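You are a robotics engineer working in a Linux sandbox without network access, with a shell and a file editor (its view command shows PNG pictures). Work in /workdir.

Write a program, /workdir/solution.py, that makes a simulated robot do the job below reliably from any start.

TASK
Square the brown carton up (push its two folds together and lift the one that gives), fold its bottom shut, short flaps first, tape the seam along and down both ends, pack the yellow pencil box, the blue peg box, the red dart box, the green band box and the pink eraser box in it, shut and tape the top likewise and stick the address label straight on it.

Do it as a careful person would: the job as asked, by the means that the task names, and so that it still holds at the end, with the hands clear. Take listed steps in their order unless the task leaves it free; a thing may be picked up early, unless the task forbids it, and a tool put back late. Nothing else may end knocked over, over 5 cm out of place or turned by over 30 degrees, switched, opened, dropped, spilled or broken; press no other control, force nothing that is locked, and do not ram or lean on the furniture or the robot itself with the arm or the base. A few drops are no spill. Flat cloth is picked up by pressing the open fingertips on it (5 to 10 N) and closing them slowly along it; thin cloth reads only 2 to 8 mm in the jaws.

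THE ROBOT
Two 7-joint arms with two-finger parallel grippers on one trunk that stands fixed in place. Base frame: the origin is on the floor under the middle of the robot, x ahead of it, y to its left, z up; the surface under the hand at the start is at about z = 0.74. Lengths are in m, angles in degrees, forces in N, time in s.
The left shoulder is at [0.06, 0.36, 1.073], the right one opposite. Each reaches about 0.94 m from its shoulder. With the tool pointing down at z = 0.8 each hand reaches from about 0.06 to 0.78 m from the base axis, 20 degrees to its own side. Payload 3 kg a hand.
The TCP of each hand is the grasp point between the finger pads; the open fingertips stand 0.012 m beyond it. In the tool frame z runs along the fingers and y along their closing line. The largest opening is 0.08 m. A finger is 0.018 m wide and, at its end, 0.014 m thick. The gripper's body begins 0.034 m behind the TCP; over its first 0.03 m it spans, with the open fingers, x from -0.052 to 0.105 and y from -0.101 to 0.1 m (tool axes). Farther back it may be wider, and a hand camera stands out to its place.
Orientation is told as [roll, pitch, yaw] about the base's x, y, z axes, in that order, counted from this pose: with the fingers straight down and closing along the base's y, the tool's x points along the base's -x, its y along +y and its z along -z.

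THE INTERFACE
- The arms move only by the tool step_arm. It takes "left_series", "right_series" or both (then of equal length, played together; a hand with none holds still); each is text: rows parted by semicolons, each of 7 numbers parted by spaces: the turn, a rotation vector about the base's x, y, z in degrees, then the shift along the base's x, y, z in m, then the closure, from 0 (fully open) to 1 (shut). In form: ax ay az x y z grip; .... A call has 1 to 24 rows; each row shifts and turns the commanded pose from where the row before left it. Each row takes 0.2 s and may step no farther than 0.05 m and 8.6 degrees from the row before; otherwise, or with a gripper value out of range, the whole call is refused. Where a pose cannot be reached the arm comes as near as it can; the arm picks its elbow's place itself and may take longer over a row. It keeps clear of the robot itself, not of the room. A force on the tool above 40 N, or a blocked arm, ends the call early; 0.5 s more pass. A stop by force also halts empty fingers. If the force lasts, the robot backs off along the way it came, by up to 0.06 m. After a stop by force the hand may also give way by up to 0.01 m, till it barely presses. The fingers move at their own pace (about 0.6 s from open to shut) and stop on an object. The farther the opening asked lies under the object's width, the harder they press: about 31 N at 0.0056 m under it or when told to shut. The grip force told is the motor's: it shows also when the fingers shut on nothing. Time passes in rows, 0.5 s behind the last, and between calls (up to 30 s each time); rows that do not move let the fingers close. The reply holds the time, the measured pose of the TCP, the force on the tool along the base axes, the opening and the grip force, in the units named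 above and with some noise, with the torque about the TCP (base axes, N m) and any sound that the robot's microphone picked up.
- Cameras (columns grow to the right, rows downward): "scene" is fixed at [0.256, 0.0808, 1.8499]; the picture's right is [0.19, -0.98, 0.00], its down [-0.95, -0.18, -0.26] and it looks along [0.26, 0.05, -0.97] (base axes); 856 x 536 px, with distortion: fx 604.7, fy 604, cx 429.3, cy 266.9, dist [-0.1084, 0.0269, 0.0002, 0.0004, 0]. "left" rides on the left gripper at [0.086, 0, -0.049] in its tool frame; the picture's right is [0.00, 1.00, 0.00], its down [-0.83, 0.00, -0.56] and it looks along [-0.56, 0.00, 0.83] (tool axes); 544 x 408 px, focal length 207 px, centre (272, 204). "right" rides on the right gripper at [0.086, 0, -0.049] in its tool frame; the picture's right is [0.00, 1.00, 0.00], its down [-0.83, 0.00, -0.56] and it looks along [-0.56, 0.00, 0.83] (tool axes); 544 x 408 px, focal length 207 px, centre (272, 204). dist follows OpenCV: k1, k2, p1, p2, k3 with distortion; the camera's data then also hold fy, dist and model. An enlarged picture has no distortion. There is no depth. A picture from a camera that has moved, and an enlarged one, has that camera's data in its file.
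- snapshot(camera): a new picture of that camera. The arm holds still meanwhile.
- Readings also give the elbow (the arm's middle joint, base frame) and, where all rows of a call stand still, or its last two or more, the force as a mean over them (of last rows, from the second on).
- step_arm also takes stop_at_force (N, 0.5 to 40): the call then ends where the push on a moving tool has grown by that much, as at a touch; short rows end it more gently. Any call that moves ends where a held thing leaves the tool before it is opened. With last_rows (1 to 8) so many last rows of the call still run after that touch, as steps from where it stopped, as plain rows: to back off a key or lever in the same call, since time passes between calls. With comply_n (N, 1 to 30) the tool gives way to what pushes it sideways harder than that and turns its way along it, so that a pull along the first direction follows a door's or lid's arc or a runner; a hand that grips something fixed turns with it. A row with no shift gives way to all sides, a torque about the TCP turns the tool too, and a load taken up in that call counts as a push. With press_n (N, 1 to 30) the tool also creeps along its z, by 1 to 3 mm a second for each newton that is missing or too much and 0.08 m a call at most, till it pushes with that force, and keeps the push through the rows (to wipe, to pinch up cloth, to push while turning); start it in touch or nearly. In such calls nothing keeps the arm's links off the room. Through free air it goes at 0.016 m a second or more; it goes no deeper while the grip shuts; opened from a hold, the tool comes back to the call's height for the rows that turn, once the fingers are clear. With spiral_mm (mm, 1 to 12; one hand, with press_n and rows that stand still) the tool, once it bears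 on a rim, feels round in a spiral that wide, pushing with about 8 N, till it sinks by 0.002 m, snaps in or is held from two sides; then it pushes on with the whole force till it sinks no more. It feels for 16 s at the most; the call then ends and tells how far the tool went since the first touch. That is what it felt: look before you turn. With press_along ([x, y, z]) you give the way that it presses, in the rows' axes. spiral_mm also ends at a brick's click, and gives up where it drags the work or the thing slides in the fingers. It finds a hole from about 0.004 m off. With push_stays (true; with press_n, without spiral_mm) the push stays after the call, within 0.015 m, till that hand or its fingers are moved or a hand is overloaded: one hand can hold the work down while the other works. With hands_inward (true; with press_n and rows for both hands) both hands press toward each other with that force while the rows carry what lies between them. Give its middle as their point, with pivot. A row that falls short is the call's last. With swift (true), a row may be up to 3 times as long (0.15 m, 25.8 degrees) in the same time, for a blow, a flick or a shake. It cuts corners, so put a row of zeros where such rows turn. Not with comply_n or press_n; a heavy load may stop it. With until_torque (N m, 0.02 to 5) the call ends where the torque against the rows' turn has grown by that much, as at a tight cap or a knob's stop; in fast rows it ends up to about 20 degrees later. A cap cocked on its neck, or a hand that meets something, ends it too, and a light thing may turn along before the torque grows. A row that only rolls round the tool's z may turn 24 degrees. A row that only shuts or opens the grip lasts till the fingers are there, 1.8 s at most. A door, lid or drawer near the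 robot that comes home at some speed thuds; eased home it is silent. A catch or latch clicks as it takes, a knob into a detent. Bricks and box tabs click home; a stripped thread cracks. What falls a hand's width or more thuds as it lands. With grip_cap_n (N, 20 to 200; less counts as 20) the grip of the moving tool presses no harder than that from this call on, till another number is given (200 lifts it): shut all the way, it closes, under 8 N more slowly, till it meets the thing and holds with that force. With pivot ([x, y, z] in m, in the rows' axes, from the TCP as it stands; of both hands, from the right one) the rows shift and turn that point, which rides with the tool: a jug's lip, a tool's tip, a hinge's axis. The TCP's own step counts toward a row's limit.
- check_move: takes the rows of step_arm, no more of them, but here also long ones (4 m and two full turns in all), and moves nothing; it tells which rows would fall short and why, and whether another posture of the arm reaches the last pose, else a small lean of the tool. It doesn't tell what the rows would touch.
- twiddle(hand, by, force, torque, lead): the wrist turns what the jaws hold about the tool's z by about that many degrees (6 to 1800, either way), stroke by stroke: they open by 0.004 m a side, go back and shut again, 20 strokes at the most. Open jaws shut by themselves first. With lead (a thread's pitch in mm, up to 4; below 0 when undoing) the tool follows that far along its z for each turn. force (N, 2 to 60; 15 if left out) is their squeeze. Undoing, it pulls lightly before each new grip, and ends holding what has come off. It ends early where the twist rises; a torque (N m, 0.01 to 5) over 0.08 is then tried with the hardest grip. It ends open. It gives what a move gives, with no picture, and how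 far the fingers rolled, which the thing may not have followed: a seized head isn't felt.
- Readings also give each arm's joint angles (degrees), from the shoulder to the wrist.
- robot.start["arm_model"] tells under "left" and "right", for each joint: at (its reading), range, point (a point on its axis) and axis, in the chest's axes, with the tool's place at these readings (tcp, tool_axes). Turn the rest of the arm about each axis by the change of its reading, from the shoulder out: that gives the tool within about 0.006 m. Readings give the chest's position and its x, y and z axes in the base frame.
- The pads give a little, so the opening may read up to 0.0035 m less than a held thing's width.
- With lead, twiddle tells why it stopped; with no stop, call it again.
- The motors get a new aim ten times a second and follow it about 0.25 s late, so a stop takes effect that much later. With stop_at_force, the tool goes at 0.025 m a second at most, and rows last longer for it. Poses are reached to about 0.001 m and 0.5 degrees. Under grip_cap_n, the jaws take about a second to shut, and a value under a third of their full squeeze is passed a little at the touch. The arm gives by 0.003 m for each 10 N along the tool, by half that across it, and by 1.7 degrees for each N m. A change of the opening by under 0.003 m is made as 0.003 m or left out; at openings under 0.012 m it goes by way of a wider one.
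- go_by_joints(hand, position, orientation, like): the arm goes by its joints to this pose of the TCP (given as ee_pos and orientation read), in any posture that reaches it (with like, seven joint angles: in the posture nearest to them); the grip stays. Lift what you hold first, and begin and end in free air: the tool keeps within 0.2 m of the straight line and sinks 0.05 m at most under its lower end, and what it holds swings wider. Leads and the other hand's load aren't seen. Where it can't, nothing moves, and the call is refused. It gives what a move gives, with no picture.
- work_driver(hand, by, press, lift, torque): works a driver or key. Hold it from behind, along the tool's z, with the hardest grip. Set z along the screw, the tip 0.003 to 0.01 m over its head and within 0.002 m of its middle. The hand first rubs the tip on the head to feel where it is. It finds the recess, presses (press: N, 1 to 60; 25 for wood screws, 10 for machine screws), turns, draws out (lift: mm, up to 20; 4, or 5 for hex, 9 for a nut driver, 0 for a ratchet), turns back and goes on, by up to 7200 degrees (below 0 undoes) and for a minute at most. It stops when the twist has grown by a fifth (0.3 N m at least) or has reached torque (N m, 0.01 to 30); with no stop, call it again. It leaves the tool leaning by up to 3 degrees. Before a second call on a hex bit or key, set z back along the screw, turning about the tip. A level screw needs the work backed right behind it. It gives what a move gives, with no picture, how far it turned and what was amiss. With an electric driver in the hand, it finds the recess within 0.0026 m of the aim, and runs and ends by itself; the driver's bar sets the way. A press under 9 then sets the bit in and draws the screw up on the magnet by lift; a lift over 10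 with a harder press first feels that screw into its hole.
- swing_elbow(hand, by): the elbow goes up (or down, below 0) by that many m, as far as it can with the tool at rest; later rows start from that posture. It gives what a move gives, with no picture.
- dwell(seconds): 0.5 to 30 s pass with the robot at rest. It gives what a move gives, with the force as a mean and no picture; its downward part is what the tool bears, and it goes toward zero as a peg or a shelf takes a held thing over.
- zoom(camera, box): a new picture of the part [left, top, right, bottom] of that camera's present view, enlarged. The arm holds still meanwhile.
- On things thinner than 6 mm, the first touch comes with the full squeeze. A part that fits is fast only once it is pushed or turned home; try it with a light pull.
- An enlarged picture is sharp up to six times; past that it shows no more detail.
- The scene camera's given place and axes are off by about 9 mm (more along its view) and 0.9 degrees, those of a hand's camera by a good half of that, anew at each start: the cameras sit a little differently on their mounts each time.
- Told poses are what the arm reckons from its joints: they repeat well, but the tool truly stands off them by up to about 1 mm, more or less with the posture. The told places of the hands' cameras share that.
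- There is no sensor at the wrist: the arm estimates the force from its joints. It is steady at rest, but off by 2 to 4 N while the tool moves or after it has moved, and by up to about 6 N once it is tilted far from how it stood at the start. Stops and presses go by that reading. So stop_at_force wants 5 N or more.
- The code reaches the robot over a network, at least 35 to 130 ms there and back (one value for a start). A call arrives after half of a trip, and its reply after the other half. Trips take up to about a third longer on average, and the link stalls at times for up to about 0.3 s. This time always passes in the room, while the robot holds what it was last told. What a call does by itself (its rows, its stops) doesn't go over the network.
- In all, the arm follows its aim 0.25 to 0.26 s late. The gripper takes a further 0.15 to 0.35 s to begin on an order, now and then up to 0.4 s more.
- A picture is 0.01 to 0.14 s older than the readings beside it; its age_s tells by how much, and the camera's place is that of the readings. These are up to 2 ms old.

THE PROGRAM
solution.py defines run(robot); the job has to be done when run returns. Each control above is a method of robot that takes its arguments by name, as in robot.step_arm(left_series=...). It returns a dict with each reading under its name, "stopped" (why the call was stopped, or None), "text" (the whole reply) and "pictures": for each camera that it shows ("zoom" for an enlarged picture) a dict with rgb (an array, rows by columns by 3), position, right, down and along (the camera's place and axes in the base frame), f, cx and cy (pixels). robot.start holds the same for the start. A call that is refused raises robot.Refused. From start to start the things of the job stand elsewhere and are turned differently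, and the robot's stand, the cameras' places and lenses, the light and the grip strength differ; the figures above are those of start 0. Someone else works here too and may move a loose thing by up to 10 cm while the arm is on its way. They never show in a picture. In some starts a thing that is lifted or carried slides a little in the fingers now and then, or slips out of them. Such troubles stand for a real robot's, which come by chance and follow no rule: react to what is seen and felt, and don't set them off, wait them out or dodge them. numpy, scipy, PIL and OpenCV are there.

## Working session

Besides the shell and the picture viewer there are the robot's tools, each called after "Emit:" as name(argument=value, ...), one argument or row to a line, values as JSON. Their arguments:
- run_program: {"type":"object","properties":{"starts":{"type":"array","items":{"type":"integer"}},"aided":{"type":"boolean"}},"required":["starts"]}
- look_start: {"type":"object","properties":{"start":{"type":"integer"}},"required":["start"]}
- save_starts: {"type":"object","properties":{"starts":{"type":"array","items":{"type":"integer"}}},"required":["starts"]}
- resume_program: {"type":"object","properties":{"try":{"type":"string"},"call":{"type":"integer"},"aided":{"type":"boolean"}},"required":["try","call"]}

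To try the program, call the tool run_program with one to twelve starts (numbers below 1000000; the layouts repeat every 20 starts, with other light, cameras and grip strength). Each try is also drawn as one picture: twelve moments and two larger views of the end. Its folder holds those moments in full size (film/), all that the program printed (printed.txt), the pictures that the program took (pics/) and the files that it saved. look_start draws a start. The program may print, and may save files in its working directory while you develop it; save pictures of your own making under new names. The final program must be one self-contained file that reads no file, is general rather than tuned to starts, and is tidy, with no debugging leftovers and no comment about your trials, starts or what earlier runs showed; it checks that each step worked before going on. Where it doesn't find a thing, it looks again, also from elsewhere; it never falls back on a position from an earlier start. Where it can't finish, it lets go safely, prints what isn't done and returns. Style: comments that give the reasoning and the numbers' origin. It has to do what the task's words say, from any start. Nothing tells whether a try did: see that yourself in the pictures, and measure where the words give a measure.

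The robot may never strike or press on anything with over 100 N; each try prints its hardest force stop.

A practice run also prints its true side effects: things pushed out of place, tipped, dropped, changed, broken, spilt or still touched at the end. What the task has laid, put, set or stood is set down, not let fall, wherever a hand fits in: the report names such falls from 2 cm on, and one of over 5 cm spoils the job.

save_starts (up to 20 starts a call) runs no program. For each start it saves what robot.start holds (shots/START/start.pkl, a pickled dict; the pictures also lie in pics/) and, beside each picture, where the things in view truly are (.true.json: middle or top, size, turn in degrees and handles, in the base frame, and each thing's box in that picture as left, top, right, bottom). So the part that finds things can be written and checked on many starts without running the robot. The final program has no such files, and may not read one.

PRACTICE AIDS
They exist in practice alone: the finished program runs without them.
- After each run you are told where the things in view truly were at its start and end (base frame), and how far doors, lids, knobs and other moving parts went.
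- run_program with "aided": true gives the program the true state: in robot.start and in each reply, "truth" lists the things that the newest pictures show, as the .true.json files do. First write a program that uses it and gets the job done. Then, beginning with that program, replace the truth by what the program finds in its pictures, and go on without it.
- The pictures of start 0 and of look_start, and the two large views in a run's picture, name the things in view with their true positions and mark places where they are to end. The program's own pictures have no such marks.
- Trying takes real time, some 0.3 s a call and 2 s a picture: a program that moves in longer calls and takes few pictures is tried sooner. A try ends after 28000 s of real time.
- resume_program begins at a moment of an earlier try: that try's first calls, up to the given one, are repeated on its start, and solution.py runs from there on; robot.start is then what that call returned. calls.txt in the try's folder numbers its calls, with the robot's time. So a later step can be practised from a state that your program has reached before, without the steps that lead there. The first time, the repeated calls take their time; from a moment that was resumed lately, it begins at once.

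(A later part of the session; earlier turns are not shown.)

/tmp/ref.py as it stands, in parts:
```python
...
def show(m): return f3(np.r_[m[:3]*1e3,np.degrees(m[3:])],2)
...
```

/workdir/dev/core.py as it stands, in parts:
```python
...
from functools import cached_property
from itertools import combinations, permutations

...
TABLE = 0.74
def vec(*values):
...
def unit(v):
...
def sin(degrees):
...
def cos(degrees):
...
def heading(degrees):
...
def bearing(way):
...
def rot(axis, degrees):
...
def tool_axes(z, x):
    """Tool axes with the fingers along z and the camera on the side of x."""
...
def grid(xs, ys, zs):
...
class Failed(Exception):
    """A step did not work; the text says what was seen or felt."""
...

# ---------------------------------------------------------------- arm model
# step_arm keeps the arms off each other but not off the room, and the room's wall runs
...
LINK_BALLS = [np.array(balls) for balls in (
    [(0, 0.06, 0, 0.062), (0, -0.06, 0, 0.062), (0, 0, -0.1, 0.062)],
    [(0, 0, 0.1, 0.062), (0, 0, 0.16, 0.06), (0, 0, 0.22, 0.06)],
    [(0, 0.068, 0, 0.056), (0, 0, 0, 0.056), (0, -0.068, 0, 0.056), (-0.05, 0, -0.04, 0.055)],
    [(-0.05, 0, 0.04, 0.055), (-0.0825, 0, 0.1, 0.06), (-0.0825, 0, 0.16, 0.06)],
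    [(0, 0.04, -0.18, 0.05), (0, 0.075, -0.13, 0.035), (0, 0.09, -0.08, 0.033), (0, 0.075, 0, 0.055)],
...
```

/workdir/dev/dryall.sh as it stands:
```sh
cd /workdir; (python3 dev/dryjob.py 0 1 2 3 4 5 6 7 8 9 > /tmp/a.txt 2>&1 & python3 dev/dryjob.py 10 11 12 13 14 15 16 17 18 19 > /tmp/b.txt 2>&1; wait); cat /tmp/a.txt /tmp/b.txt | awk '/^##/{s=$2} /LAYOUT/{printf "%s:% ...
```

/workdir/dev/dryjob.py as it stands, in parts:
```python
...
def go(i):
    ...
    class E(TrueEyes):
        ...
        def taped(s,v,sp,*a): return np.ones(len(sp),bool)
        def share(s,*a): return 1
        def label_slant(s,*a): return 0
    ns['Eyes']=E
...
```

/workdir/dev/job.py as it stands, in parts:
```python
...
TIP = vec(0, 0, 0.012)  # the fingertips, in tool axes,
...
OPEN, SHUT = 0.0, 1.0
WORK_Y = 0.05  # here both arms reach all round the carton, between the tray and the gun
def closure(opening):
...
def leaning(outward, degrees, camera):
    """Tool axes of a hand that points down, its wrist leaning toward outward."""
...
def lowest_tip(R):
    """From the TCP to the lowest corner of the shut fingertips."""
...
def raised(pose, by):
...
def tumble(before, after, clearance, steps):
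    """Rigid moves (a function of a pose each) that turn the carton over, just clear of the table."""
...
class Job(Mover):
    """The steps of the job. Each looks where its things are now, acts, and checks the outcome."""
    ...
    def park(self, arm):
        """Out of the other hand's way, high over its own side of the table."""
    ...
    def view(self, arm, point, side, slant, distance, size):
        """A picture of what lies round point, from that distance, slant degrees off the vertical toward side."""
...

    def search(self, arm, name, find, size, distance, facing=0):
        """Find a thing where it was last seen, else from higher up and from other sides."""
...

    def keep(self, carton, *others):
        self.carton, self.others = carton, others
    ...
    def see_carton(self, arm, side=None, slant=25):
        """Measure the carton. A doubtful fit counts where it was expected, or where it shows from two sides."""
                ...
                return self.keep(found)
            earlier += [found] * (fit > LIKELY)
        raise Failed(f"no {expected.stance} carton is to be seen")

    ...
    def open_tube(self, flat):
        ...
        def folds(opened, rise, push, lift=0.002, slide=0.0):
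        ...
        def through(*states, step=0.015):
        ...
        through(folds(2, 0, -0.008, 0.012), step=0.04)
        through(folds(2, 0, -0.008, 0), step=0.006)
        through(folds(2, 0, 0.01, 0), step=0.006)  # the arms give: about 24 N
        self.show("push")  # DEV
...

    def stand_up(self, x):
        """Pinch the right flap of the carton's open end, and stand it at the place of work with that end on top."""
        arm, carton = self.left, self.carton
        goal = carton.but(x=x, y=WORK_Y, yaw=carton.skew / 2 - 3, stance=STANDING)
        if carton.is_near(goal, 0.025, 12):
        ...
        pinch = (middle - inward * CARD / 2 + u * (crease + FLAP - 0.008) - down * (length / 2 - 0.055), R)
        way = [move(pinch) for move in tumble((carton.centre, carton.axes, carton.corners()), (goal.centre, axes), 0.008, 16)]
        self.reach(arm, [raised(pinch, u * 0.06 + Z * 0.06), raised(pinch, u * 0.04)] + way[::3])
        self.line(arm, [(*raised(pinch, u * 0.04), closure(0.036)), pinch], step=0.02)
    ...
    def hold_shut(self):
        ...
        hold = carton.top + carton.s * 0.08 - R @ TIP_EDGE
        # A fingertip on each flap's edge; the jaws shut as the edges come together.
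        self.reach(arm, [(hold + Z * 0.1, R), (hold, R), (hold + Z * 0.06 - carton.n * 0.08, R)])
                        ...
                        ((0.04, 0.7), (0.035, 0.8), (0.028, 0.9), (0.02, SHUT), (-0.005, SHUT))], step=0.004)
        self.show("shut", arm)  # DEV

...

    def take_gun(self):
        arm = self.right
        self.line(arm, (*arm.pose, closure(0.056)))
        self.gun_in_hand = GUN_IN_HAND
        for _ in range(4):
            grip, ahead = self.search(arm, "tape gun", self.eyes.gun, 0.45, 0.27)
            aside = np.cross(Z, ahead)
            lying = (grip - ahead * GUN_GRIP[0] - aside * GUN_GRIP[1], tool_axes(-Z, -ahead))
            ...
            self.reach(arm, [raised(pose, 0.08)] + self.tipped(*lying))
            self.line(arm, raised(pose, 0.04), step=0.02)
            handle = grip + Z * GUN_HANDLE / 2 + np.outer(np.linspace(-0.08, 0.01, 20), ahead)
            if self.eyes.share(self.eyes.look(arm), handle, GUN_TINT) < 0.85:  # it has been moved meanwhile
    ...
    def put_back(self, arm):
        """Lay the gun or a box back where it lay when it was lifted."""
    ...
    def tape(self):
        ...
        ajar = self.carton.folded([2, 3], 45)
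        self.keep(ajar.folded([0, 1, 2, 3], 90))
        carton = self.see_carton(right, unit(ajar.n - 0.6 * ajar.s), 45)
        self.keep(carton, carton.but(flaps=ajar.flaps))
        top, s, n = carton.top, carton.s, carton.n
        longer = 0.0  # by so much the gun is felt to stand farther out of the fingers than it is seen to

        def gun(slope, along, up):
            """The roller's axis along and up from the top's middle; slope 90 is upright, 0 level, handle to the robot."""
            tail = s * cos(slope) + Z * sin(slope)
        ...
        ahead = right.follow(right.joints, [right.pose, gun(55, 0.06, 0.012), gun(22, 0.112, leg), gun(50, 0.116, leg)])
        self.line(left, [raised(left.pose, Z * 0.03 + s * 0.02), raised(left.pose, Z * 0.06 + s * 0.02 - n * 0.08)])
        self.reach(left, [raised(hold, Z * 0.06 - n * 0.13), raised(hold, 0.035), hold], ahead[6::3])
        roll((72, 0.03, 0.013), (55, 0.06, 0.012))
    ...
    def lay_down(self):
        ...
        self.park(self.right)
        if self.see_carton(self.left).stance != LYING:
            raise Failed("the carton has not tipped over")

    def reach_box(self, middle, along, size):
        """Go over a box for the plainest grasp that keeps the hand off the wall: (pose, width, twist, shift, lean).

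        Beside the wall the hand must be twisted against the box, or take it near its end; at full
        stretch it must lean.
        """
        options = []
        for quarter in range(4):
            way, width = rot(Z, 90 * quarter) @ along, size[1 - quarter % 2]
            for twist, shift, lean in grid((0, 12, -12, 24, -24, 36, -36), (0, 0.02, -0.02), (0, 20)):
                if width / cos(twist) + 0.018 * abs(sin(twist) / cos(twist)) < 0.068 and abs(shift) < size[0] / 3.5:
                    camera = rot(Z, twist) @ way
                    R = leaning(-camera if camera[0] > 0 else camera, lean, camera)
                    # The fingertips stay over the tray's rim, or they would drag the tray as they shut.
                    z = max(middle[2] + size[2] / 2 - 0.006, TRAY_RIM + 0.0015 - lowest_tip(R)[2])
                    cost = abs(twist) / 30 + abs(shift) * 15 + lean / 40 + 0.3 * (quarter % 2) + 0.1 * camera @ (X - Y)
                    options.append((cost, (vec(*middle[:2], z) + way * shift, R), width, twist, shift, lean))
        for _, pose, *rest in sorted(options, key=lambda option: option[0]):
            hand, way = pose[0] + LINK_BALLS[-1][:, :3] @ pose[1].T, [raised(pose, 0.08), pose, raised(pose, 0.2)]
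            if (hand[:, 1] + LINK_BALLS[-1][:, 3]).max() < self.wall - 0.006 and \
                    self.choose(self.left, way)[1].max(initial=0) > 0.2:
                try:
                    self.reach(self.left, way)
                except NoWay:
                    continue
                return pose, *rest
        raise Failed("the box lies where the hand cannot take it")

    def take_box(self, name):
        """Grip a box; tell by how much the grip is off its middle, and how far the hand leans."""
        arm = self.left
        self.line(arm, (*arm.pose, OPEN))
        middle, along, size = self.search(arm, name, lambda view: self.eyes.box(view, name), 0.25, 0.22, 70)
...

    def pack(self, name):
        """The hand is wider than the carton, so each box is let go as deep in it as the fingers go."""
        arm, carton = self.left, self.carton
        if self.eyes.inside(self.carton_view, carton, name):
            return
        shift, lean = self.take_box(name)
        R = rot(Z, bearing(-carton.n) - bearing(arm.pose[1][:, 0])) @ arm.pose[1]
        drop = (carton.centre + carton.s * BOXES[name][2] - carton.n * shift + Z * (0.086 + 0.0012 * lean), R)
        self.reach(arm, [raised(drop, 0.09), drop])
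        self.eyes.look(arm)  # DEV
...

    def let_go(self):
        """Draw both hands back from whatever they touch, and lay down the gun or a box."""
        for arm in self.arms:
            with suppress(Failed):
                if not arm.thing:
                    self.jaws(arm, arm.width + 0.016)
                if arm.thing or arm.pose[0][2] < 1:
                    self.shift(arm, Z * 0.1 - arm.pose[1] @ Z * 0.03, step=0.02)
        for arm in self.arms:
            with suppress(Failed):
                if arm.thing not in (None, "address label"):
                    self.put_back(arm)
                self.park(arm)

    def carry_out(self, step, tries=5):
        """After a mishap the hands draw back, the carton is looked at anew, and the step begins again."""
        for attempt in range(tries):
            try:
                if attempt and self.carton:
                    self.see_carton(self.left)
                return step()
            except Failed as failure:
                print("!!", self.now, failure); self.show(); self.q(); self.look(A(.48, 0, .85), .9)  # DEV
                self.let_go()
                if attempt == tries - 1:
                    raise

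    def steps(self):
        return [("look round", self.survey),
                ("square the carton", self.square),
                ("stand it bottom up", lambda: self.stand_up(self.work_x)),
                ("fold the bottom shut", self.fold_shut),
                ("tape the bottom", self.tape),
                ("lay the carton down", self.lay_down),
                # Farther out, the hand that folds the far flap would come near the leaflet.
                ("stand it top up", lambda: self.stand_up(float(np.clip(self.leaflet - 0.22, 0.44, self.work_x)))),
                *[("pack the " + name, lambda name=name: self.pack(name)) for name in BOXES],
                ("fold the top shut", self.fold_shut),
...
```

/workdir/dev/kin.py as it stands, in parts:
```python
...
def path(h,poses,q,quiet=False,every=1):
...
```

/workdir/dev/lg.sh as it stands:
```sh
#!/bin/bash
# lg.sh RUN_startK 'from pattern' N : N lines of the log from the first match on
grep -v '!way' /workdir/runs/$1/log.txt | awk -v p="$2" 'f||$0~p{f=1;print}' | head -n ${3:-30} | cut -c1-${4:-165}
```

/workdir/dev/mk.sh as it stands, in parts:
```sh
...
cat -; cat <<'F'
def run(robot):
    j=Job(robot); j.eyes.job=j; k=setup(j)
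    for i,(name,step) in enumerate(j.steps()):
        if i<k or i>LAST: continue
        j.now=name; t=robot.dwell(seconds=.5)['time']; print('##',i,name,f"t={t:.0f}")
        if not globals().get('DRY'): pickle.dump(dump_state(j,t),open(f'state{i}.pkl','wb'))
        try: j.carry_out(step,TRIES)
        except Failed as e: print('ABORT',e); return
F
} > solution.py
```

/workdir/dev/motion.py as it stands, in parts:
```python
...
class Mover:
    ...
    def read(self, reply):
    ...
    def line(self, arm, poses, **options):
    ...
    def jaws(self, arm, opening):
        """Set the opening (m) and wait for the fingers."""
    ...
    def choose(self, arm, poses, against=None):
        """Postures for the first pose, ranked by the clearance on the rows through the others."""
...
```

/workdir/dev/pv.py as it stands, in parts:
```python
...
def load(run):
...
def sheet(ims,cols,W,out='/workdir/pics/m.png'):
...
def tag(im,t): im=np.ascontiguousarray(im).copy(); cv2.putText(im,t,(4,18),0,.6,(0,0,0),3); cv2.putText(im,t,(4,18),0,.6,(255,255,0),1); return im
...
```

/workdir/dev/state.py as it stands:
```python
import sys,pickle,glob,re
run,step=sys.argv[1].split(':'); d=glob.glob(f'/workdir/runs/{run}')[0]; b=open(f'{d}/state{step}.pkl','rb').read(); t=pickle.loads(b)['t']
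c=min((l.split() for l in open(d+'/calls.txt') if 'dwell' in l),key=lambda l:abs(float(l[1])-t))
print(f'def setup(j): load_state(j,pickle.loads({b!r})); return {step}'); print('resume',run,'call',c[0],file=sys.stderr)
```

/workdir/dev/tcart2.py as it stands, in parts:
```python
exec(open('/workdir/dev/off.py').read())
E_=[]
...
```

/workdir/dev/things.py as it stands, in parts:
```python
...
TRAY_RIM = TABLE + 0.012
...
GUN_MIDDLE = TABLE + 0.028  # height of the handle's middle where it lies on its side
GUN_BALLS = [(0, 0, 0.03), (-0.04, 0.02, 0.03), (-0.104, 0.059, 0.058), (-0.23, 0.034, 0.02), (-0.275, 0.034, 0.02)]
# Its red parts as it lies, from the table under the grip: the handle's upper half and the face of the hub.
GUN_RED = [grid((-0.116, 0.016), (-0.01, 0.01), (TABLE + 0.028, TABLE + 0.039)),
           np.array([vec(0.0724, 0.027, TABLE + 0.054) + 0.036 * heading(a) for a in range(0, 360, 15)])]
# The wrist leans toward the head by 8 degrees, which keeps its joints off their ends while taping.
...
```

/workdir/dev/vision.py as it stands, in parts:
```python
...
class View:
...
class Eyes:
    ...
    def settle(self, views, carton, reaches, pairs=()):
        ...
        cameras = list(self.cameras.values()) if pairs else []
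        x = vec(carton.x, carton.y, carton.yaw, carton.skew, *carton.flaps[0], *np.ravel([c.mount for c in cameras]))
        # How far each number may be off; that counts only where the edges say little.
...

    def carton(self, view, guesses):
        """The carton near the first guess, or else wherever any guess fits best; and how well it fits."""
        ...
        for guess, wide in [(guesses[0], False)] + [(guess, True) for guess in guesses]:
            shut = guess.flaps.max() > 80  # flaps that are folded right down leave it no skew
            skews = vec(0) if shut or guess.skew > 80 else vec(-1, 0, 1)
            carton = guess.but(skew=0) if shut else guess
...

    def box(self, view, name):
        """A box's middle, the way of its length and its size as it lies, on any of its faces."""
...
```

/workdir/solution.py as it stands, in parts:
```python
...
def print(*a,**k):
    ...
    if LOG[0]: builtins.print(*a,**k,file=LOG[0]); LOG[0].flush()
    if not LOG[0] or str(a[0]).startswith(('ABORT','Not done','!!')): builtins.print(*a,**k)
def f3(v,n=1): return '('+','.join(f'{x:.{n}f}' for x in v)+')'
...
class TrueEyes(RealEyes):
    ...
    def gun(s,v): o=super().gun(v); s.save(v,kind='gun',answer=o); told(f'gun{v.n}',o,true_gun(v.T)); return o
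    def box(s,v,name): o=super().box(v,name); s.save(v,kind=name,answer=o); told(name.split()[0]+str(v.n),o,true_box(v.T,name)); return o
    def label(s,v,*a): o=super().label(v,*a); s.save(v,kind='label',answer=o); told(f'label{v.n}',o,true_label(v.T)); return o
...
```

View /workdir/pics/m.png

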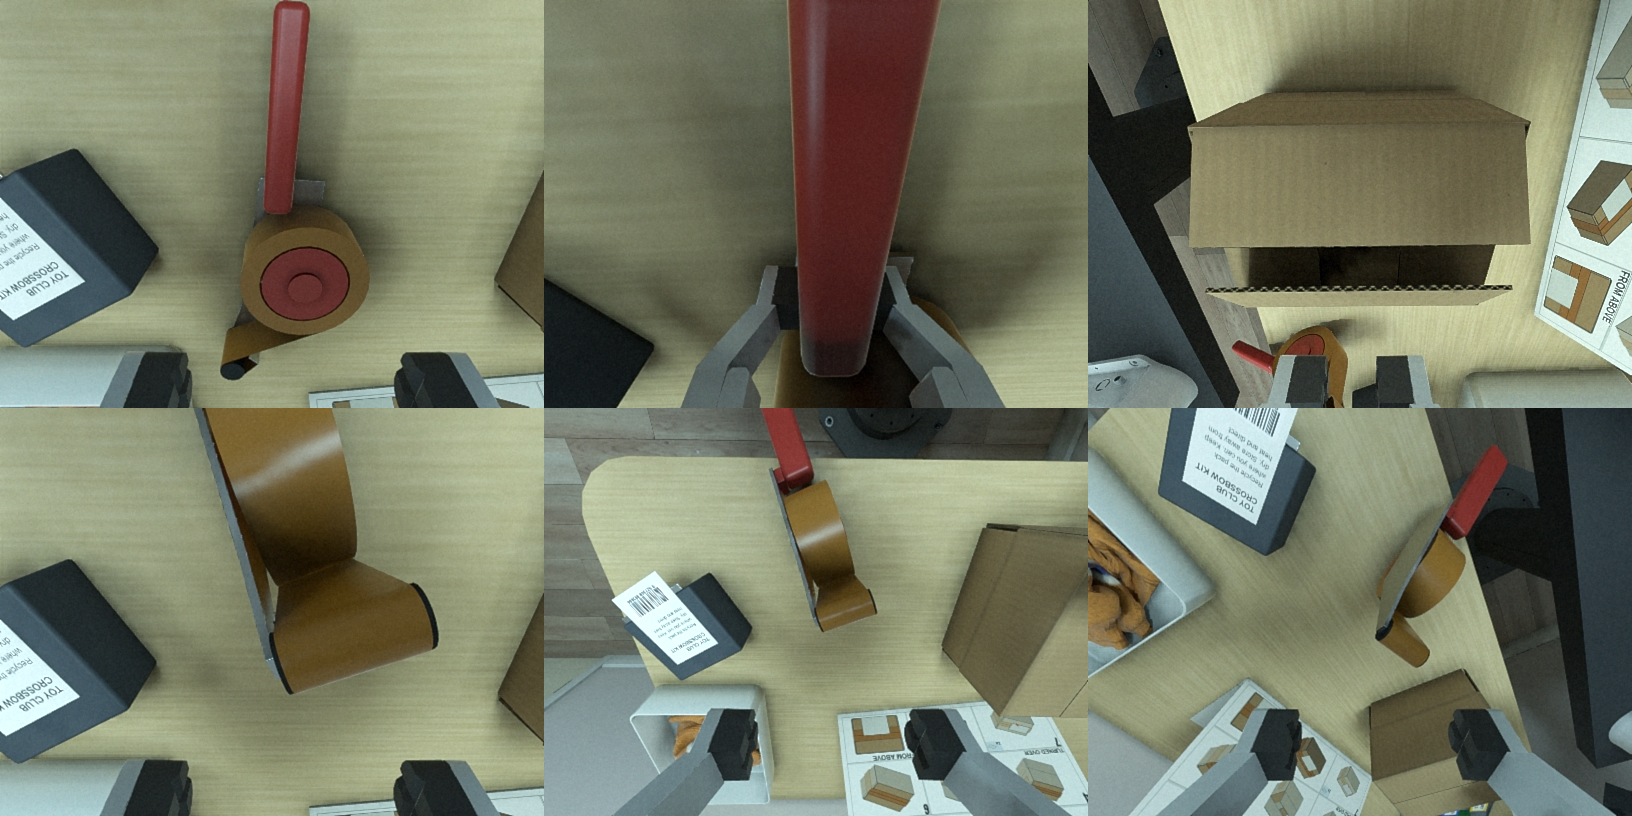

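```bash
cd /workdir; cp dev/job.py dev/job_c11.py; cp dev/vision.py dev/vision_c11.py; cat > /tmp/ed.py <<'E'
import re
def sub(f,a,b,n=1):
    p='/workdir/dev/'+f+'.py'; s=open(p).read(); assert s.count(a)>=1 and (n==0 or s.count(a)==n),(f,a[:60],s.count(a)); open(p,'w').write(s.replace(a,b))
def between(f,a,b,new):
    p='/workdir/dev/'+f+'.py'; s=open(p).read(); assert s.count(a)==1,(a,s.count(a)); i=s.index(a); j=s.index(b,i+1) if b else len(s); open(p,'w').write(s[:i]+new+s[j:])
E
cp /tmp/ed.py dev/ed.py; cat > /tmp/e1.py <<'E'
exec(open('/workdir/dev/ed.py').read())
sub('job','''            earlier += [found] * (fit > LIKELY)
''','''            if fit > LIKELY:
                earlier.append(found)
''')
between('vision','        x = vec(carton.x, carton.y, carton.yaw, carton.skew, *carton.flaps[0], *np.ravel','    def carton(self, view','''        # How far each number may be off; that counts only where the edges say little. Flaps that
        # are folded right down cannot move, and they leave the carton no skew.
        bends = (carton.flaps[0] < 80) * float(carton.stance != FLAT)
        loose = vec(0.01, 0.01, 5, 5 * bends.min(), *bends, *MOUNT_ERROR * len(cameras))
        usual = vec(carton.x, carton.y, carton.yaw, carton.skew, *carton.flaps[0], *np.zeros(6 * len(cameras)))
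        off = vec(*np.zeros(8), *np.ravel([camera.mount / MOUNT_ERROR for camera in cameras]))

        def model(off):
            x = usual + off * loose
            return (carton.but(x=x[0], y=x[1], yaw=x[2], skew=x[3], flaps=[x[4:8], carton.flaps[1]]),
                    dict(zip(cameras, x[8:].reshape(-1, 6))))

        def misses(off):
            fitted, mounts = model(off)
            slabs = fitted.slabs()
            return np.concatenate([outline.misses(slabs, mounts.get(outline.view.camera)) for outline in outlines]
                                  + [pair.misses(mounts) for pair in pairs] + [0.3 * off])

        for reach in reaches:
            outlines = [Outline(view, model(off)[0].slabs(), 0.005).snap(reach) for view in views]
            off = least_squares(misses, off, loss="cauchy", f_scale=reach / 4, max_nfev=15).x
            for camera, mount in model(off)[1].items():
                camera.mount = mount
        return model(off)[0]

''')
sub('vision','''            shut = guess.flaps.max() > 80  # flaps that are folded right down leave it no skew
''','''            shut = guess.flaps.max() > 80
''')
sub('vision','''    def box(self, view, name):''','''    def gun_on_edge(self, view):
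        """The hub of a gun that has come to stand on its roll, and the way that the hub faces."""
        z = TABLE + GUN_ROLL
        disc = np.array([vec(0, GUN_HUB * cos(a), z + GUN_HUB * sin(a)) for a in range(0, 360, 15)])
        fits = [(0.0012, None)]
        for hull, middle in view.patches(view.tinted(*GUN_TINT), z, 0.0015, 0.01):
            toward = view.eye()[0] - middle
            for turn in (-40, 0, 40):
                x, miss = view.fit([hull], [disc], vec(*middle[:2], bearing(toward) + turn))
                fits.append((miss, (vec(x[0], x[1], z), heading(x[2]) * np.sign(heading(x[2]) @ toward))))
        return min(fits, key=lambda fit: fit[0])[1]

    def box(self, view, name):''')
sub('things','''GUN_BALLS = [''','''GUN_ROLL, GUN_HUB = 0.055, 0.036  # radii of the tape and of the red hub in it
GUN_BALLS = [''')
sub('things','+ 0.036 * heading(a)','+ GUN_HUB * heading(a)')
between('job','    def search(self, arm','    def keep(self','''    def views_round(self, arm, name, facing, slant, distance, size):
        """Pictures of where a thing was last seen, from one side after another, as far as the arm gets there."""
        for turn in (0, -60, 60, -120, 120, 180):
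            with suppress(NoWay):
                yield self.view(arm, self.seen[name], -heading(facing + turn * arm.sign), slant, distance, size)

    def search(self, arm, name, find, size, distance, facing=0):
        """Measure a thing from near by where it was last seen; if it is not there, look from higher up first."""
        def from_afar():
            with suppress(NoWay):
                self.park(arm)
                yield self.eyes.look(arm)
            yield from self.views_round(arm, name, facing, 25, distance + 0.12, 1)

        def from_near(count):
            for found in filter(None, map(find, islice(self.views_round(arm, name, facing, 20, distance, size), count))):
                moved, self.seen[name] = np.linalg.norm((found[0] - self.seen[name])[:2]), found[0]
                if moved < size / 5:
                    return found

        found = from_near(1)
        if not found:
            for rough in islice(filter(None, map(find, from_afar())), 1):
                self.seen[name] = rough[0]
                found = from_near(6)
        if not found:
            raise Unseen(f"the {name} is not to be seen")
        return found

''')
sub('core','import combinations, permutations','import combinations, islice, permutations')
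sub('core','''# ---------------------------------------------------------------- arm model''','''class Unseen(Failed):
    """A thing shows in none of the pictures."""


# ---------------------------------------------------------------- arm model''')
sub('job','''        through(folds(2, 0, -0.008, 0), step=0.006)
''','''        through(folds(2, 0, -0.008, 0.004), step=0.008)
        through(folds(2, 0, -0.008, 0), step=0.002)  # the fingertips all but touch the table
''')
between('job','        # A fingertip on each flap','        self.show("shut"','''        # A fingertip on the face of each flap, so that their sideways pushes cancel.
        self.reach(arm, [(hold + Z * 0.1, R), (hold, R), (hold + Z * 0.06 - carton.n * 0.08, R)])
        self.line(arm, [(hold + Z * 0.1, R, closure(0.064)), (hold + Z * 0.06, R)])
        self.line(arm, (hold - Z * 0.005, R), step=0.006)
''')
sub('job','''        self.line(left, [raised(left.pose, Z * 0.03 + s * 0.02), raised(left.pose, Z * 0.06 + s * 0.02 - n * 0.08)])
''','''        self.line(left, [raised(left.pose, Z * 0.03 + s * 0.02), (*raised(left.pose, Z * 0.06 + s * 0.02 - n * 0.08), SHUT)])
''')
sub('job','''        self.keep(ajar.folded([0, 1, 2, 3], 90))
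        carton = self.see_carton(right, unit(ajar.n - 0.6 * ajar.s), 45)
        self.keep(carton, carton.but(flaps=ajar.flaps))
''','''        self.keep(ajar.folded([0, 1, 2, 3], 90))
        try:
            carton = self.see_carton(right, unit(ajar.n - 0.6 * ajar.s), 45)
        finally:
            self.others = (self.carton.but(flaps=ajar.flaps),)
        if self.eyes.gapes(self.carton_view, carton):
            raise Failed("a flap has slipped past the finger that holds it down")
''')
sub('job','''    def take_gun(self):
''','''    def find_gun(self):
        """Find the lying gun. One that has fallen and stands on its roll is first tipped back onto its plate."""
        arm = self.right
        with suppress(Unseen):
            return self.search(arm, "tape gun", self.eyes.gun, 0.45, 0.27)
        for hub, facing in islice(filter(None, map(self.eyes.gun_on_edge, self.views_round(arm, "tape gun", -90, 50, 0.33, 1))), 1):
            # Pushed 0.045 m over its middle, it tips sooner than it slides, and falls after 0.05 m.
            start = hub + facing * 0.035 + Z * 0.045
            R = leaning(facing, 20, np.cross(Z, facing) * np.sign(facing[1]))
            push = [(p - R @ TIP, R, SHUT) for p in (start + Z * 0.07, start, start - facing * 0.1, start - facing * 0.08 + Z * 0.08)]
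            self.reach(arm, push)
            self.jaws(arm, 0)
            self.line(arm, push[1:], step=0.012)
            self.show("tipped", arm)  # DEV
            self.seen["tape gun"] = hub - facing * 0.1
        return self.search(arm, "tape gun", self.eyes.gun, 0.45, 0.27)

    def take_gun(self):
''')
sub('job','''        self.line(arm, (*arm.pose, closure(0.056)))
        self.gun_in_hand = GUN_IN_HAND
        for _ in range(4):
            grip, ahead = self.search(arm, "tape gun", self.eyes.gun, 0.45, 0.27)
''','''        self.gun_in_hand = GUN_IN_HAND
        for _ in range(4):
            grip, ahead = self.find_gun()
''')
sub('job','''            self.line(arm, raised(pose, 0.04), step=0.02)
            handle =''','''            self.line(arm, [(*raised(pose, 0.08), closure(0.056)), raised(pose, 0.04)], step=0.02)
            handle =''')
# stand_up: general place, slides when standing
sub('job','''    def stand_up(self, x):
        """Pinch the right flap of the carton's open end, and stand it at the place of work with that end on top."""
        arm, carton = self.left, self.carton
        goal = carton.but(x=x, y=WORK_Y, yaw''','''    def stand_up(self, y=WORK_Y):
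        """Pinch the right flap of the carton's open end, and stand it at the place of work with that end on top."""
        arm, carton = self.left, self.carton
        goal = carton.but(x=self.work_x, y=y, yaw''')
sub('job','''        way = [move(pinch) for move in tumble((carton.centre, carton.axes, carton.corners()), (goal.centre, axes), 0.008, 16)]
''','''        lift = 0 if carton.stance == STANDING else 0.008
        way = [move(pinch) for move in tumble((carton.centre, carton.axes, carton.corners()), (goal.centre, axes), lift, 16)]
''')
sub('job','''        if self.see_carton(self.left).stance != LYING:
            raise Failed("the carton has not tipped over")
''','''        if self.see_carton(self.left).stance != LYING:
            raise Failed("the carton has not tipped over")
        # Farther out, the hand that folds the top's far flap would come near the leaflet.
        self.work_x = float(np.clip(self.leaflet - 0.22, 0.44, self.work_x))
''')
sub('job','''                ("stand it bottom up", lambda: self.stand_up(self.work_x)),''','''                ("stand it bottom up", self.stand_up),''')
between('job','                # Farther out, the hand that folds the far flap','                *[("pack the','''                ("stand it top up", self.stand_up),
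''')
between('job','    def reach_box(self','    def take_box(self','''    def reach_box(self, middle, along, size):
        """Go over a box for the plainest grasp that keeps off wall and carton: (pose, width, twist, shift, lean).

        Beside them the hand must be twisted against the box, or take it near its end; at full
        stretch it must lean.
        """
        options = []
        for quarter in range(4):
            way, width = rot(Z, 90 * quarter) @ along, size[1 - quarter % 2]
            for twist, shift, lean in grid((0, 12, -12, 24, -24, 36, -36), (0, 0.02, -0.02), (0, 20)):
                if width / cos(twist) + 0.018 * abs(sin(twist) / cos(twist)) < 0.068 and abs(shift) < size[0] / 3.5:
                    camera = rot(Z, twist) @ way
                    R = leaning(-camera if camera[0] > 0 else camera, lean, camera)
                    # The fingertips stay over the tray's rim, or they would drag the tray as they shut.
                    z = max(middle[2] + size[2] / 2 - 0.006, TRAY_RIM + 0.0015 - lowest_tip(R)[2])
                    cost = abs(twist) / 30 + abs(shift) * 15 + lean / 40 + 0.3 * (quarter % 2) + 0.1 * camera @ (X - Y)
                    options.append((cost, (vec(*middle[:2], z) + way * shift, R), width, twist, shift, lean))
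        for _, pose, *rest in sorted(options, key=lambda option: option[0]):
            hand, radii = pose[0] + LINK_BALLS[-1][:, :3] @ pose[1].T, LINK_BALLS[-1][:, 3]
            off_carton = np.linalg.norm(np.clip(hand, *self.blocks["carton"]) - hand, axis=1)
            way = [raised(pose, 0.08), pose, raised(pose, 0.2)]
            if (np.minimum(self.wall - hand[:, 1], off_carton) - radii).min() > 0.006 and \\
                    self.choose(self.left, way)[1].max(initial=0) > 0.2:
                with suppress(NoWay):
                    self.reach(self.left, way)
                    return pose, *rest
        if middle[1] - self.carton.y < 0.2:  # a box that has slipped may lie close by the carton
            self.see_carton(self.left)
            self.stand_up(WORK_Y - 0.11)
        raise Failed("the box lies where the hand cannot take it")

''')
sub('job','''    def pack(self, name):
        """The hand is wider than the carton, so each box is let go as deep in it as the fingers go."""
        arm, carton = self.left, self.carton
        if self.eyes.inside(self.carton_view, carton, name):
            return
''','''    def pack(self, name):
        if not self.eyes.inside(self.carton_view, self.carton, name):
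            self.put_in(name)
        self.stand_up()

    def put_in(self, name):
        """The hand is wider than the carton, so each box is let go as deep in it as the fingers go."""
        arm, carton = self.left, self.carton
''')
between('job','    def let_go(self):','    def steps(self)','''    def let_go(self):
        """Draw the hands back from whatever they touch, and lay down the gun or a box.

        The left one comes last: if tape still joins the gun to the carton, it holds the carton meanwhile.
        """
        for arm in (self.right, self.left):
            with suppress(Failed):
                if not arm.thing:
                    self.jaws(arm, arm.width + 0.016)
                if arm.thing or arm.pose[0][2] < 1:
                    self.shift(arm, Z * 0.1 - arm.pose[1] @ Z * 0.03, step=0.02)
                if arm.thing not in (None, "address label"):
                    self.put_back(arm)
        for arm in self.arms:
            with suppress(Failed):
                self.park(arm)

    def carry_out(self, name, step, tries=7):
        """After a mishap the hands draw back, the carton is looked at anew, and the step begins again."""
        for attempt in range(tries):
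            try:
                if attempt and self.carton:
                    self.see_carton(self.left)
                step()
                return True
            except (Failed, self.robot.Refused) as failure:
                print(f"Could not {name}: {failure}")
                self.show(); self.q(); self.look(A(.48, 0, .85), .9)  # DEV
                self.let_go()
        return False

''')
open('/workdir/dev/run.py','w').write('''

def run(robot):
    job = Job(robot)
    steps = job.steps()
    for i, (name, step) in enumerate(steps):
        if not job.carry_out(name, step):
            print("Not done:", "; ".join(name for name, _ in steps[i:]))
            return
    print("Done: the carton is packed, taped and labelled.")
''')
sub('devlib',"('ABORT','Not done','!!')","('ABORT','Not done','!!','Could not')")
sub('stub','''    def box(s,v,name)''','''    def gun_on_edge(s,v): o=super().gun_on_edge(v); s.save(v,kind='edge',answer=o); t=v.T.get('red tape gun'); print(f'   edge{v.n}',o and (f3(o[0],3),round(bearing(o[1]))),t and [t[k] for k in('centre','yaw','tilt')]); return o
    def gapes(s,v,c): o=super().gapes(v,c); print(f'   dark {s.dark:.2f}'); return o
    def box(s,v,name)''')
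sub('dryjob','        def share(s,*a): return 1','        def share(s,*a): return 1\n        def gapes(s,*a): return False')
E
python3 /tmp/e1.py; python3 - <<'E'
s=open('/workdir/dev/mk.sh').read()
s=s.replace("""        try: j.carry_out(step,TRIES)
        except Failed as e: print('ABORT',e); return""","""        if not j.carry_out(name,step,TRIES): print('ABORT'); return""").replace('TRIES=4','TRIES=5')
open('/workdir/dev/mk.sh','w').write(s)
E
cat > dev/fin.sh <<'E'
#!/bin/bash
# final build
cd /workdir; cat dev/head.py dev/core.py dev/motion.py dev/things.py dev/vision.py dev/job.py dev/run.py | grep -v '# DEV$' > solution.py; python3 -m py_compile solution.py; python3 -m pyflakes solution.py 2>/dev/null; wc -l solution.py
E
chmod +x dev/fin.sh; cat > dev/head.py <<'E'
"""Square, fold, tape, pack and label a carton with two arms, guided by the cameras on the hands.

The file runs from the bottom of things to the top: geometry, a model of the arms, moves that keep
clear of the room, the things' sizes, finding them in pictures, and the steps of the job.
"""
E
dev/mk.sh </dev/null; bash dev/dryall.sh; cat dev/tcart2.py
```

```text
0:7/562 1:6/579 
14:   !audit left lim/wall/free/own/other (3.04,9.01,3.03,8.53,-0.03) (0.466,0.029,0.869) (33,25,1,113,15,66,-109)
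2:6/563 3:7/578 4:7/580 5:7/601 
14:   !audit left lim/wall/free/own/other (3.04,3.29,3.03,8.53,-0.03) (0.466,0.029,0.869) (33,25,1,113,15,66,-109)
6:7/580 7:7/577 8:7/567 9:7/575 10:8/604 
14:   !audit left lim/wall/free/own/other (2.76,3.08,3.03,8.30,-0.03) (0.436,0.029,0.869) (36,22,0,119,17,64,-109)
11:7/589 
14:   !audit left lim/wall/free/own/other (2.98,2.70,3.03,8.49,-0.03) (0.460,0.029,0.869) (34,25,1,114,15,66,-109)
12:5/585 
3:   !audit left lim/wall/free/own/other (1.95,3.38,2.94,6.11,-0.14) (0.499,0.163,1.031) (-46,-24,66,135,32,58,-86)
14:   !audit left lim/wall/free/own/other (2.92,3.04,3.03,8.44,-0.03) (0.453,0.029,0.869) (34,24,1,116,16,65,-109)
13:6/568 
14:   !audit left lim/wall/free/own/other (3.04,3.09,3.03,8.53,-0.03) (0.466,0.029,0.869) (33,25,1,113,15,66,-109)
14:7/584 15:6/567 
14:   !audit left lim/wall/free/own/other (3.04,4.53,3.03,8.53,-0.03) (0.466,0.029,0.869) (33,25,1,113,15,66,-109)
16:6/574 17:6/583 18:5/575 
14:   !audit left lim/wall/free/own/other (3.04,6.69,3.03,8.53,-0.03) (0.466,0.029,0.869) (33,25,1,113,15,66,-109)
19:6/581 
exec(open('/workdir/dev/off.py').read())
E_=[]
for run in sys.argv[1:]:
    e,V=views(run); t0=time.time(); n=0
    for i,v in enumerate(V):
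        r=v.rec
        if r.get('kind')!='carton' or not r.get('answer'): continue
        for k,c in r['cams'].items(): vars(e.cameras[k]).update(c)
        g,t=old(r['guess']),old(r['answer'])
        if g.stance!=t.stance: continue
        o,q=e.carton(v,[g]); n+=1
        if r['arm']=='right': e.gapes(v,o); print('   dark',f'{e.dark:.2f}',f3(t.flaps[0],0),f'{o.yaw-t.yaw:.1f}')
        d=vec((o.x-t.x)*1e3,(o.y-t.y)*1e3,o.yaw-t.yaw,o.skew-t.skew,np.abs(o.flaps[0]-t.flaps[0]).max(),q); E_.append(d)
        if np.hypot(*d[:2])>3 or abs(d[2])>1 or d[4]>8 or q<.58 or 55<t.flaps[0,3]<80: print(run,i+1,r['arm'],r['step'][:15],f3(d,2),f3(o.flaps[0],0))
    print(run,n,f'{(time.time()-t0)/n:.1f}s each')
print('rms',f3(np.sqrt(np.mean(np.square(E_),0)),2))
```

```bash
cd /workdir; cat > /tmp/e2.py <<'E'
exec(open('/workdir/dev/ed.py').read())
between('job','        ajar = self.carton.folded([2, 3], 45)','        top, s, n = carton.top','''        ajar = self.carton.folded([2, 3], 45)
        self.keep(ajar.folded([0, 1, 2, 3], 90), ajar)
        carton = self.see_carton(right, unit(ajar.n - 0.6 * ajar.s), 45)
        self.keep(carton, carton.but(flaps=ajar.flaps))
        if carton.flaps[0].min() < 80 or self.eyes.gapes(self.carton_view, carton):
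            raise Failed("a flap has slipped past the finger that holds it down")
''')
E
python3 /tmp/e2.py; (python3 dev/tcart2.py 084_start100 084_start103 > /tmp/a.txt & python3 dev/tcart2.py 084_start101 084_start105 > /tmp/b.txt; wait); cat /tmp/a.txt /tmp/b.txt | cut -c1-130 | head -50; STATE=084_start103:4 dev/mk.sh <<< 'LAST=4'
```

```text
   dark 0.72 (90,90,90,90) -0.4
   dark 0.71 (90,90,90,90) -0.0
084_start100 25 1.8s each
   dark 0.09 (90,90,90,62) -0.1
084_start103 17 right tape the bottom (-1.87,0.47,-0.07,-0.13,27.60,0.62) (90,90,90,90)
084_start103 22 left tape the bottom (104.78,-100.67,1.38,0.14,44.20,0.50) (90,90,90,90)
084_start103 10 2.5s each
rms (17.73,17.03,0.32,0.63,8.92,0.73)
   dark 0.72 (90,90,90,90) -1.1
084_start101 19 right tape the bottom (0.81,-0.94,-1.09,-0.41,0.30,0.61) (90,90,90,90)
084_start101 25 left tape the bottom (1.67,3.77,-0.05,-0.35,0.30,0.61) (90,90,90,90)
   dark 0.72 (90,90,90,90) 0.1
084_start101 57 right tape the top (-0.08,1.12,0.14,0.00,0.30,0.57) (90,90,90,90)
084_start101 63 left tape the top (1.68,3.67,-0.02,0.43,0.30,0.65) (90,90,90,90)
084_start101 68 left stick the label (1.54,3.72,0.08,0.37,0.20,0.63) (90,90,90,90)
084_start101 25 2.0s each
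084_start105 11 left square the cart (-3.61,-0.87,0.60,-1.37,3.81,0.69) (-4,1,0,-1)
   dark 0.12 (90,90,90,62) -1.2
084_start105 18 right tape the bottom (1.41,-1.80,-1.20,-0.39,28.30,0.63) (90,90,90,90)
084_start105 25 left tape the bottom (47.90,-70.28,-4.51,0.23,43.10,0.40) (90,90,90,90)
084_start105 11 2.3s each
rms (8.07,11.78,0.83,0.89,8.81,0.70)resume 084_start103 call 94
```

Emit:
resume_program(
  try="084_start103",
  call=94,
  aided=true,
)

```text
start 103: the program ran to its end; ended at 315 s after 71 calls; force stops 0; side effects: none; picture: runs/085_start103/film.png
truly, at the start (base frame, m): brown carton middle [0.436, 0.139, 0.742], turned -99.0 degrees; yellow pencil box middle [0.618, 0.349, 0.754], turned -175.0 degrees; brown carton inside top [0.397, 0.145, 0.813], turned -99.0 degrees; blue peg box middle [0.613, 0.434, 0.76], turned -175.0 degrees; red dart box middle [0.602, 0.518, 0.755], turned -175.0 degrees; green band box middle [0.507, 0.374, 0.761], turned -175.0 degrees; pink eraser box middle [0.497, 0.473, 0.757], turned -175.0 degrees; address label middle [0.478, -0.431, 0.815], turned -89.0 degrees; brown carton back top flap middle [0.495, -0.011, 0.751], turned to 0.0 degrees (shut 90.0, open 0.0); brown carton back wall middle [0.415, 0.001, 0.751], turned to 178.0 degrees (shut 90.0, open 0.0); brown carton right top flap middle [0.487, -0.041, 0.744], turned to -0.0 degrees (shut 90.0, open 0.0); brown carton right wall middle [0.41, -0.029, 0.744], turned to 2.0 degrees (shut 90.0, open 0.0); brown carton front top flap middle [0.516, 0.127, 0.742], turned to 0.0 degrees (shut 90.0, open 0.0); brown carton left top flap middle [0.517, 0.157, 0.748], turned to 0.0 degrees (shut 90.0, open 0.0); brown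 carton left wall middle [0.44, 0.169, 0.748], turned to 2.0 degrees (shut 90.0, open 0.0); brown carton back bottom flap middle [0.334, 0.013, 0.751], turned to 0.0 degrees (shut 90.0, open 0.0)
truly, at the end (base frame, m): brown carton middle [0.468, 0.136, 0.856], turned -178.0 degrees; yellow pencil box middle [0.618, 0.349, 0.754], turned -175.0 degrees; brown carton inside top [0.47, 0.064, 0.896], turned -178.0 degrees; blue peg box middle [0.613, 0.434, 0.76], turned -175.0 degrees; red dart box middle [0.602, 0.518, 0.755], turned -175.0 degrees; green band box middle [0.507, 0.374, 0.761], turned -175.0 degrees; pink eraser box middle [0.497, 0.473, 0.757], turned -175.0 degrees; address label middle [0.478, -0.431, 0.815], turned -89.0 degrees; red tape gun middle [0.425, -0.219, 0.769], turned -4.0 degrees; brown carton left bottom flap middle [0.536, 0.066, 0.898], turned to 89.8 degrees (shut 90.0, open 0.0); brown carton front bottom flap middle [0.469, 0.1, 0.902], turned to 90.1 degrees (shut 90.0, open 0.0); brown carton left wall middle [0.572, 0.067, 0.856], turned to 89.8 degrees (shut 90.0, open 0.0); brown carton back bottom flap middle [0.471, 0.028, 0.902], turned to 90.0 degrees (shut 90.0, open 0.0); brown carton right bottom flap middle [0.404, 0.062, 0.898], turned to 89.8 degrees (shut 90.0, open 0.0); brown carton back wall middle [0.472, -0.008, 0.856], turned to 90.2 degrees (shut 90.0, open 0.0); label feeder middle [0.504, -0.43, 0.777], turned -89.0 degrees
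truly, parts that move: brown carton back top flap turns from 90 (shut) to 0 (open) degrees: 0 at the start, -0.7 to 0.9 on the way, 0.8 at the end; brown carton back wall turns from 90 (shut) to 0 (open) degrees: 178 at the start, 45 to 178 on the way, 90.2 at the end; brown carton right top flap turns from 90 (shut) to 0 (open) degrees: -0 at the start, -0 to 1.1 on the way, 1 at the end; brown carton right wall turns from 90 (shut) to 0 (open) degrees: 2 at the start, 2 to 135 on the way, 89.8 at the end; brown carton front top flap turns from 90 (shut) to 0 (open) degrees: 0 at the start, -0.3 to 2.5 on the way, 1.3 at the end; brown carton left top flap turns from 90 (shut) to 0 (open) degrees: 0 at the start, 0 to 0 on the way, 0 at the end; brown carton left wall turns from 90 (shut) to 0 (open) degrees: 2 at the start, 2 to 135 on the way, 89.8 at the end; brown carton back bottom flap turns from 90 (shut) to 0 (open) degrees: 0 at the start, -0.4 to 90.1 on the way, 90 at the end
```

```bash
cd /workdir; dev/lg.sh 085_start103 '^## 4' 6; tail -3 runs/085_start103/log.txt | cut -c1-150; STATE=084_start104:4 dev/mk.sh <<'E'
LAST=4
_setup=setup
def setup(j):
    sc=j.see_carton; j.see_carton=lambda *a:None; k=_setup(j); del j.see_carton
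    for a in j.arms: a.pose=a.measured; a.grip=1.
    ahead=heading(-3); grip=vec(.463,-.232,GUN_MIDDLE); j.gun_home=(grip - ahead * GUN_GRIP[0] - np.cross(Z,ahead) * GUN_GRIP[1], tool_axes(-Z, -ahead)); j.seen['tape gun']=vec(.463,-.233,.76)
    j.now='x'; j.let_go(); j.see_carton(j.left); return k
E
```

```text
## 4 tape the bottom t=200
[shut] |L (395,61,918) e(0.3,-1.6,5.1) F(-1.1,3.1,13.2) w62.6
   standing (0.466,0.065) d(-2,1) yaw 0.4 skew 0.0 (90,90,90,90) q0.63 err (-1.5,0.6) -0.4 -0.0 
   dark 0.69
    gun19 (0.387,-0.235,0.768) -4 
[gun 25.7] |R (387,-234,768) e(-0.0,0.3,-0.4) F(-1.7,-0.9,0.0) w22.1
  !way right (-56,-63,79,153,64,78,-23) (-55,-58,78,154,62,74,-21)
[laid] |R (386,-235,768) e(-0.4,-0.1,0.1) F(-2.0,1.3,-3.9) w21.8
   standing (0.472,0.066) d(6,1) yaw 1.5 skew 0.0 (90,90,90,90) q0.62 err (2.2,2.1) -0.2 -0.2 resume 084_start104 call 94
```

Emit:
resume_program(
  try="084_start104",
  call=112,
  aided=true,
)

```text
start 104: the program ran to its end; ended at 890 s after 392 calls; force stops 1, the hardest at 40 N; side effects: none; picture: runs/086_start104/film.png
truly, at the start (base frame, m): brown carton middle [0.434, 0.097, 0.742], turned -90.0 degrees; yellow pencil box middle [0.47, 0.457, 0.754], turned 65.0 degrees; brown carton inside top [0.394, 0.097, 0.813], turned -90.0 degrees; blue peg box middle [0.546, 0.419, 0.76], turned 65.0 degrees; red dart box middle [0.624, 0.386, 0.755], turned 65.0 degrees; green band box middle [0.548, 0.541, 0.761], turned 65.0 degrees; pink eraser box middle [0.638, 0.499, 0.757], turned 65.0 degrees; address label middle [0.487, -0.437, 0.815], turned -61.0 degrees; grey stock tray middle [0.567, 0.464, 0.746], turned 65.0 degrees; brown carton back top flap middle [0.515, -0.043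, 0.751], turned to 0.0 degrees (shut 90.0, open 0.0); brown carton back wall middle [0.434, -0.043, 0.751], turned to 178.0 degrees (shut 90.0, open 0.0); brown carton front top flap middle [0.515, 0.097, 0.742], turned to 0.0 degrees (shut 90.0, open 0.0); brown carton left top flap middle [0.511, 0.127, 0.748], turned to 0.0 degrees (shut 90.0, open 0.0); red tape gun middle [0.502, -0.217, 0.769], turned -3.0 degrees; brown carton back bottom flap middle [0.352, -0.043, 0.751], turned to 0.0 degrees (shut 90.0, open 0.0); brown carton left wall middle [0.434, 0.127, 0.748], turned to 2.0 degrees (shut 90.0, open 0.0)
truly, at the end (base frame, m): brown carton middle [0.471, 0.149, 0.856], turned 177.0 degrees; yellow pencil box middle [0.47, 0.457, 0.754], turned 65.0 degrees; brown carton inside top [0.467, 0.077, 0.896], turned 177.0 degrees; blue peg box middle [0.546, 0.419, 0.76], turned 65.0 degrees; red dart box middle [0.624, 0.386, 0.755], turned 65.0 degrees; green band box middle [0.548, 0.541, 0.761], turned 65.0 degrees; pink eraser box middle [0.638, 0.499, 0.757], turned 65.0 degrees; address label middle [0.487, -0.437, 0.815], turned -61.0 degrees; brown carton front bottom flap middle [0.469, 0.121, 0.924], turned to 51.9 degrees (shut 90.0, open 0.0); brown carton right bottom flap middle [0.4, 0.081, 0.9], turned to 87.2 degrees (shut 90.0, open 0.0); label feeder middle [0.51, -0.424, 0.777], turned -61.0 degrees; brown carton left bottom flap middle [0.533, 0.074, 0.9], turned to 87.2 degrees (shut 90.0, open 0.0); brown carton back bottom flap middle [0.464, 0.034, 0.924], turned to 51.8 degrees (shut 90.0, open 0.0); brown carton right wall middle [0.365, 0.082, 0.856], turned to 89.5 degrees (shut 90.0, open 0.0); red tape gun middle [0.35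, -0.245, 0.781], turned 22.0 degrees; brown carton front top flap middle [0.471, 0.148, 0.775], turned to 1.5 degrees (shut 90.0, open 0.0)
truly, parts that move: brown carton back top flap turns from 90 (shut) to 0 (open) degrees: 0 at the start, -0.1 to 2 on the way, 1.2 at the end; brown carton back wall turns from 90 (shut) to 0 (open) degrees: 178 at the start, 45 to 178 on the way, 90.5 at the end; brown carton front top flap turns from 90 (shut) to 0 (open) degrees: 0 at the start, -0.3 to 2.3 on the way, 1.5 at the end; brown carton left top flap turns from 90 (shut) to 0 (open) degrees: 0 at the start, 0 to 0 on the way, 0 at the end; brown carton back bottom flap turns from 90 (shut) to 0 (open) degrees: 0 at the start, -1.5 to 90.3 on the way, 51.8 at the end; brown carton left wall turns from 90 (shut) to 0 (open) degrees: 2 at the start, 2 to 135 on the way, 89.5 at the end; brown carton front bottom flap turns from 90 (shut) to 0 (open) degrees: 0 at the start, -1.3 to 90.3 on the way, 51.9 at the end; brown carton left bottom flap turns from 90 (shut) to 0 (open) degrees: 0 at the start, 0 to 109.3 on the way, 87.2 at the end
Could not tape the bottom: the tape gun is not to be seen
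Could not tape the bottom: the tape gun is not to be seen
Could not tape the bottom: the tape gun is not to be seen
Could not tape the bottom: the tape gun is not to be seen
Could not tape the bottom: the tape gun is not to be seen
ABORT
```

```bash
cd /workdir; dev/lg.sh 086_start104 '^## 4' 34 130; python3 dev/pv.py 086_start104 3 440 edge | tail -1; python3 - <<'E'
import sys; sys.path.insert(0,'/workdir/dev')
from pv import *
V=[v for v in load('086_start104') if v.get('kind')=='edge'][:6]; sheet([tag(v['pic']['rgb'],str(v['n'])) for v in V],3,440)
E
```

```text
## 4 tape the bottom t=245
[shut] |L (399,76,918) e(0.1,-1.0,4.8) F(2.8,-0.1,10.7) w62.3
   standing (0.471,0.075) d(-1,1) yaw -3.4 skew 0.0 (90,90,90,90) q0.63 err (-1.6,0.6) -0.0 -0.2 
   dark 0.74
    gun19 None true (0.323,-0.275,0.768)
    gun20 None 
    gun21 None 
    gun22 None 
    gun23 None 
    gun24 None 
    gun25 None 
    gun26 None 
  !plan right view (0.80,22.74,3.03,7.23,-0.34) (0.0,0.0,0.0,0.0,0.0) (-33,44,85,120,-55,90,-193) -> (-33,44,85,120,-55,90,-193)
   edge27 None None
  !plan right view (0.30,27.39,3.03,2.79,0.26) (0.0,0.0,0.0,0.0,0.0) (69,-32,-25,166,-52,51,113) -> (69,-32,-25,166,-52,51,113)
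   edge28 None [[0.35, -0.245, 0.781], 22.0, 90]
   edge29 None None
  !plan right view (0.40,34.74,3.03,1.29,5.10) (0.0,0.0,0.0,0.0,0.0) (46,-32,-31,161,156,-25,-175) -> (46,-32,-31,161,156,-25,-175
   edge30 None None
   edge31 None None
    gun32 None true (0.323,-0.275,0.768)
    gun33 None 
    gun34 None 
    gun35 None 
    gun36 None 
    gun37 None 
    gun38 None 
    gun39 None 
Could not tape the bottom: the tape gun is not to be seen
[] |L (398,76,918) e(-0.3,-0.9,4.4) F(0.6,-0.3,10.8) w63.3 |R (542,-233,1064) e(-0.1,-0.1,-0.1) F(1.1,-2.3,0.9) w16.1
   q (36,-5,4,154,-18,22,53) (16,-8,-1,129,-0,59,-165)
    {} [[0.477, 0.146, 0.856], 177.0, 90]
   standing (0.471,0.073) d(-0,-1) yaw -2.6 skew 0.0 (85,85,54,48) q0.72 err (-1.0,-1.0) 0.4 -0.2 
[shut] |L (398,77,918) e(0.5,-0.2,4.8) F(-0.1,0.4,12.1) w62.6
```

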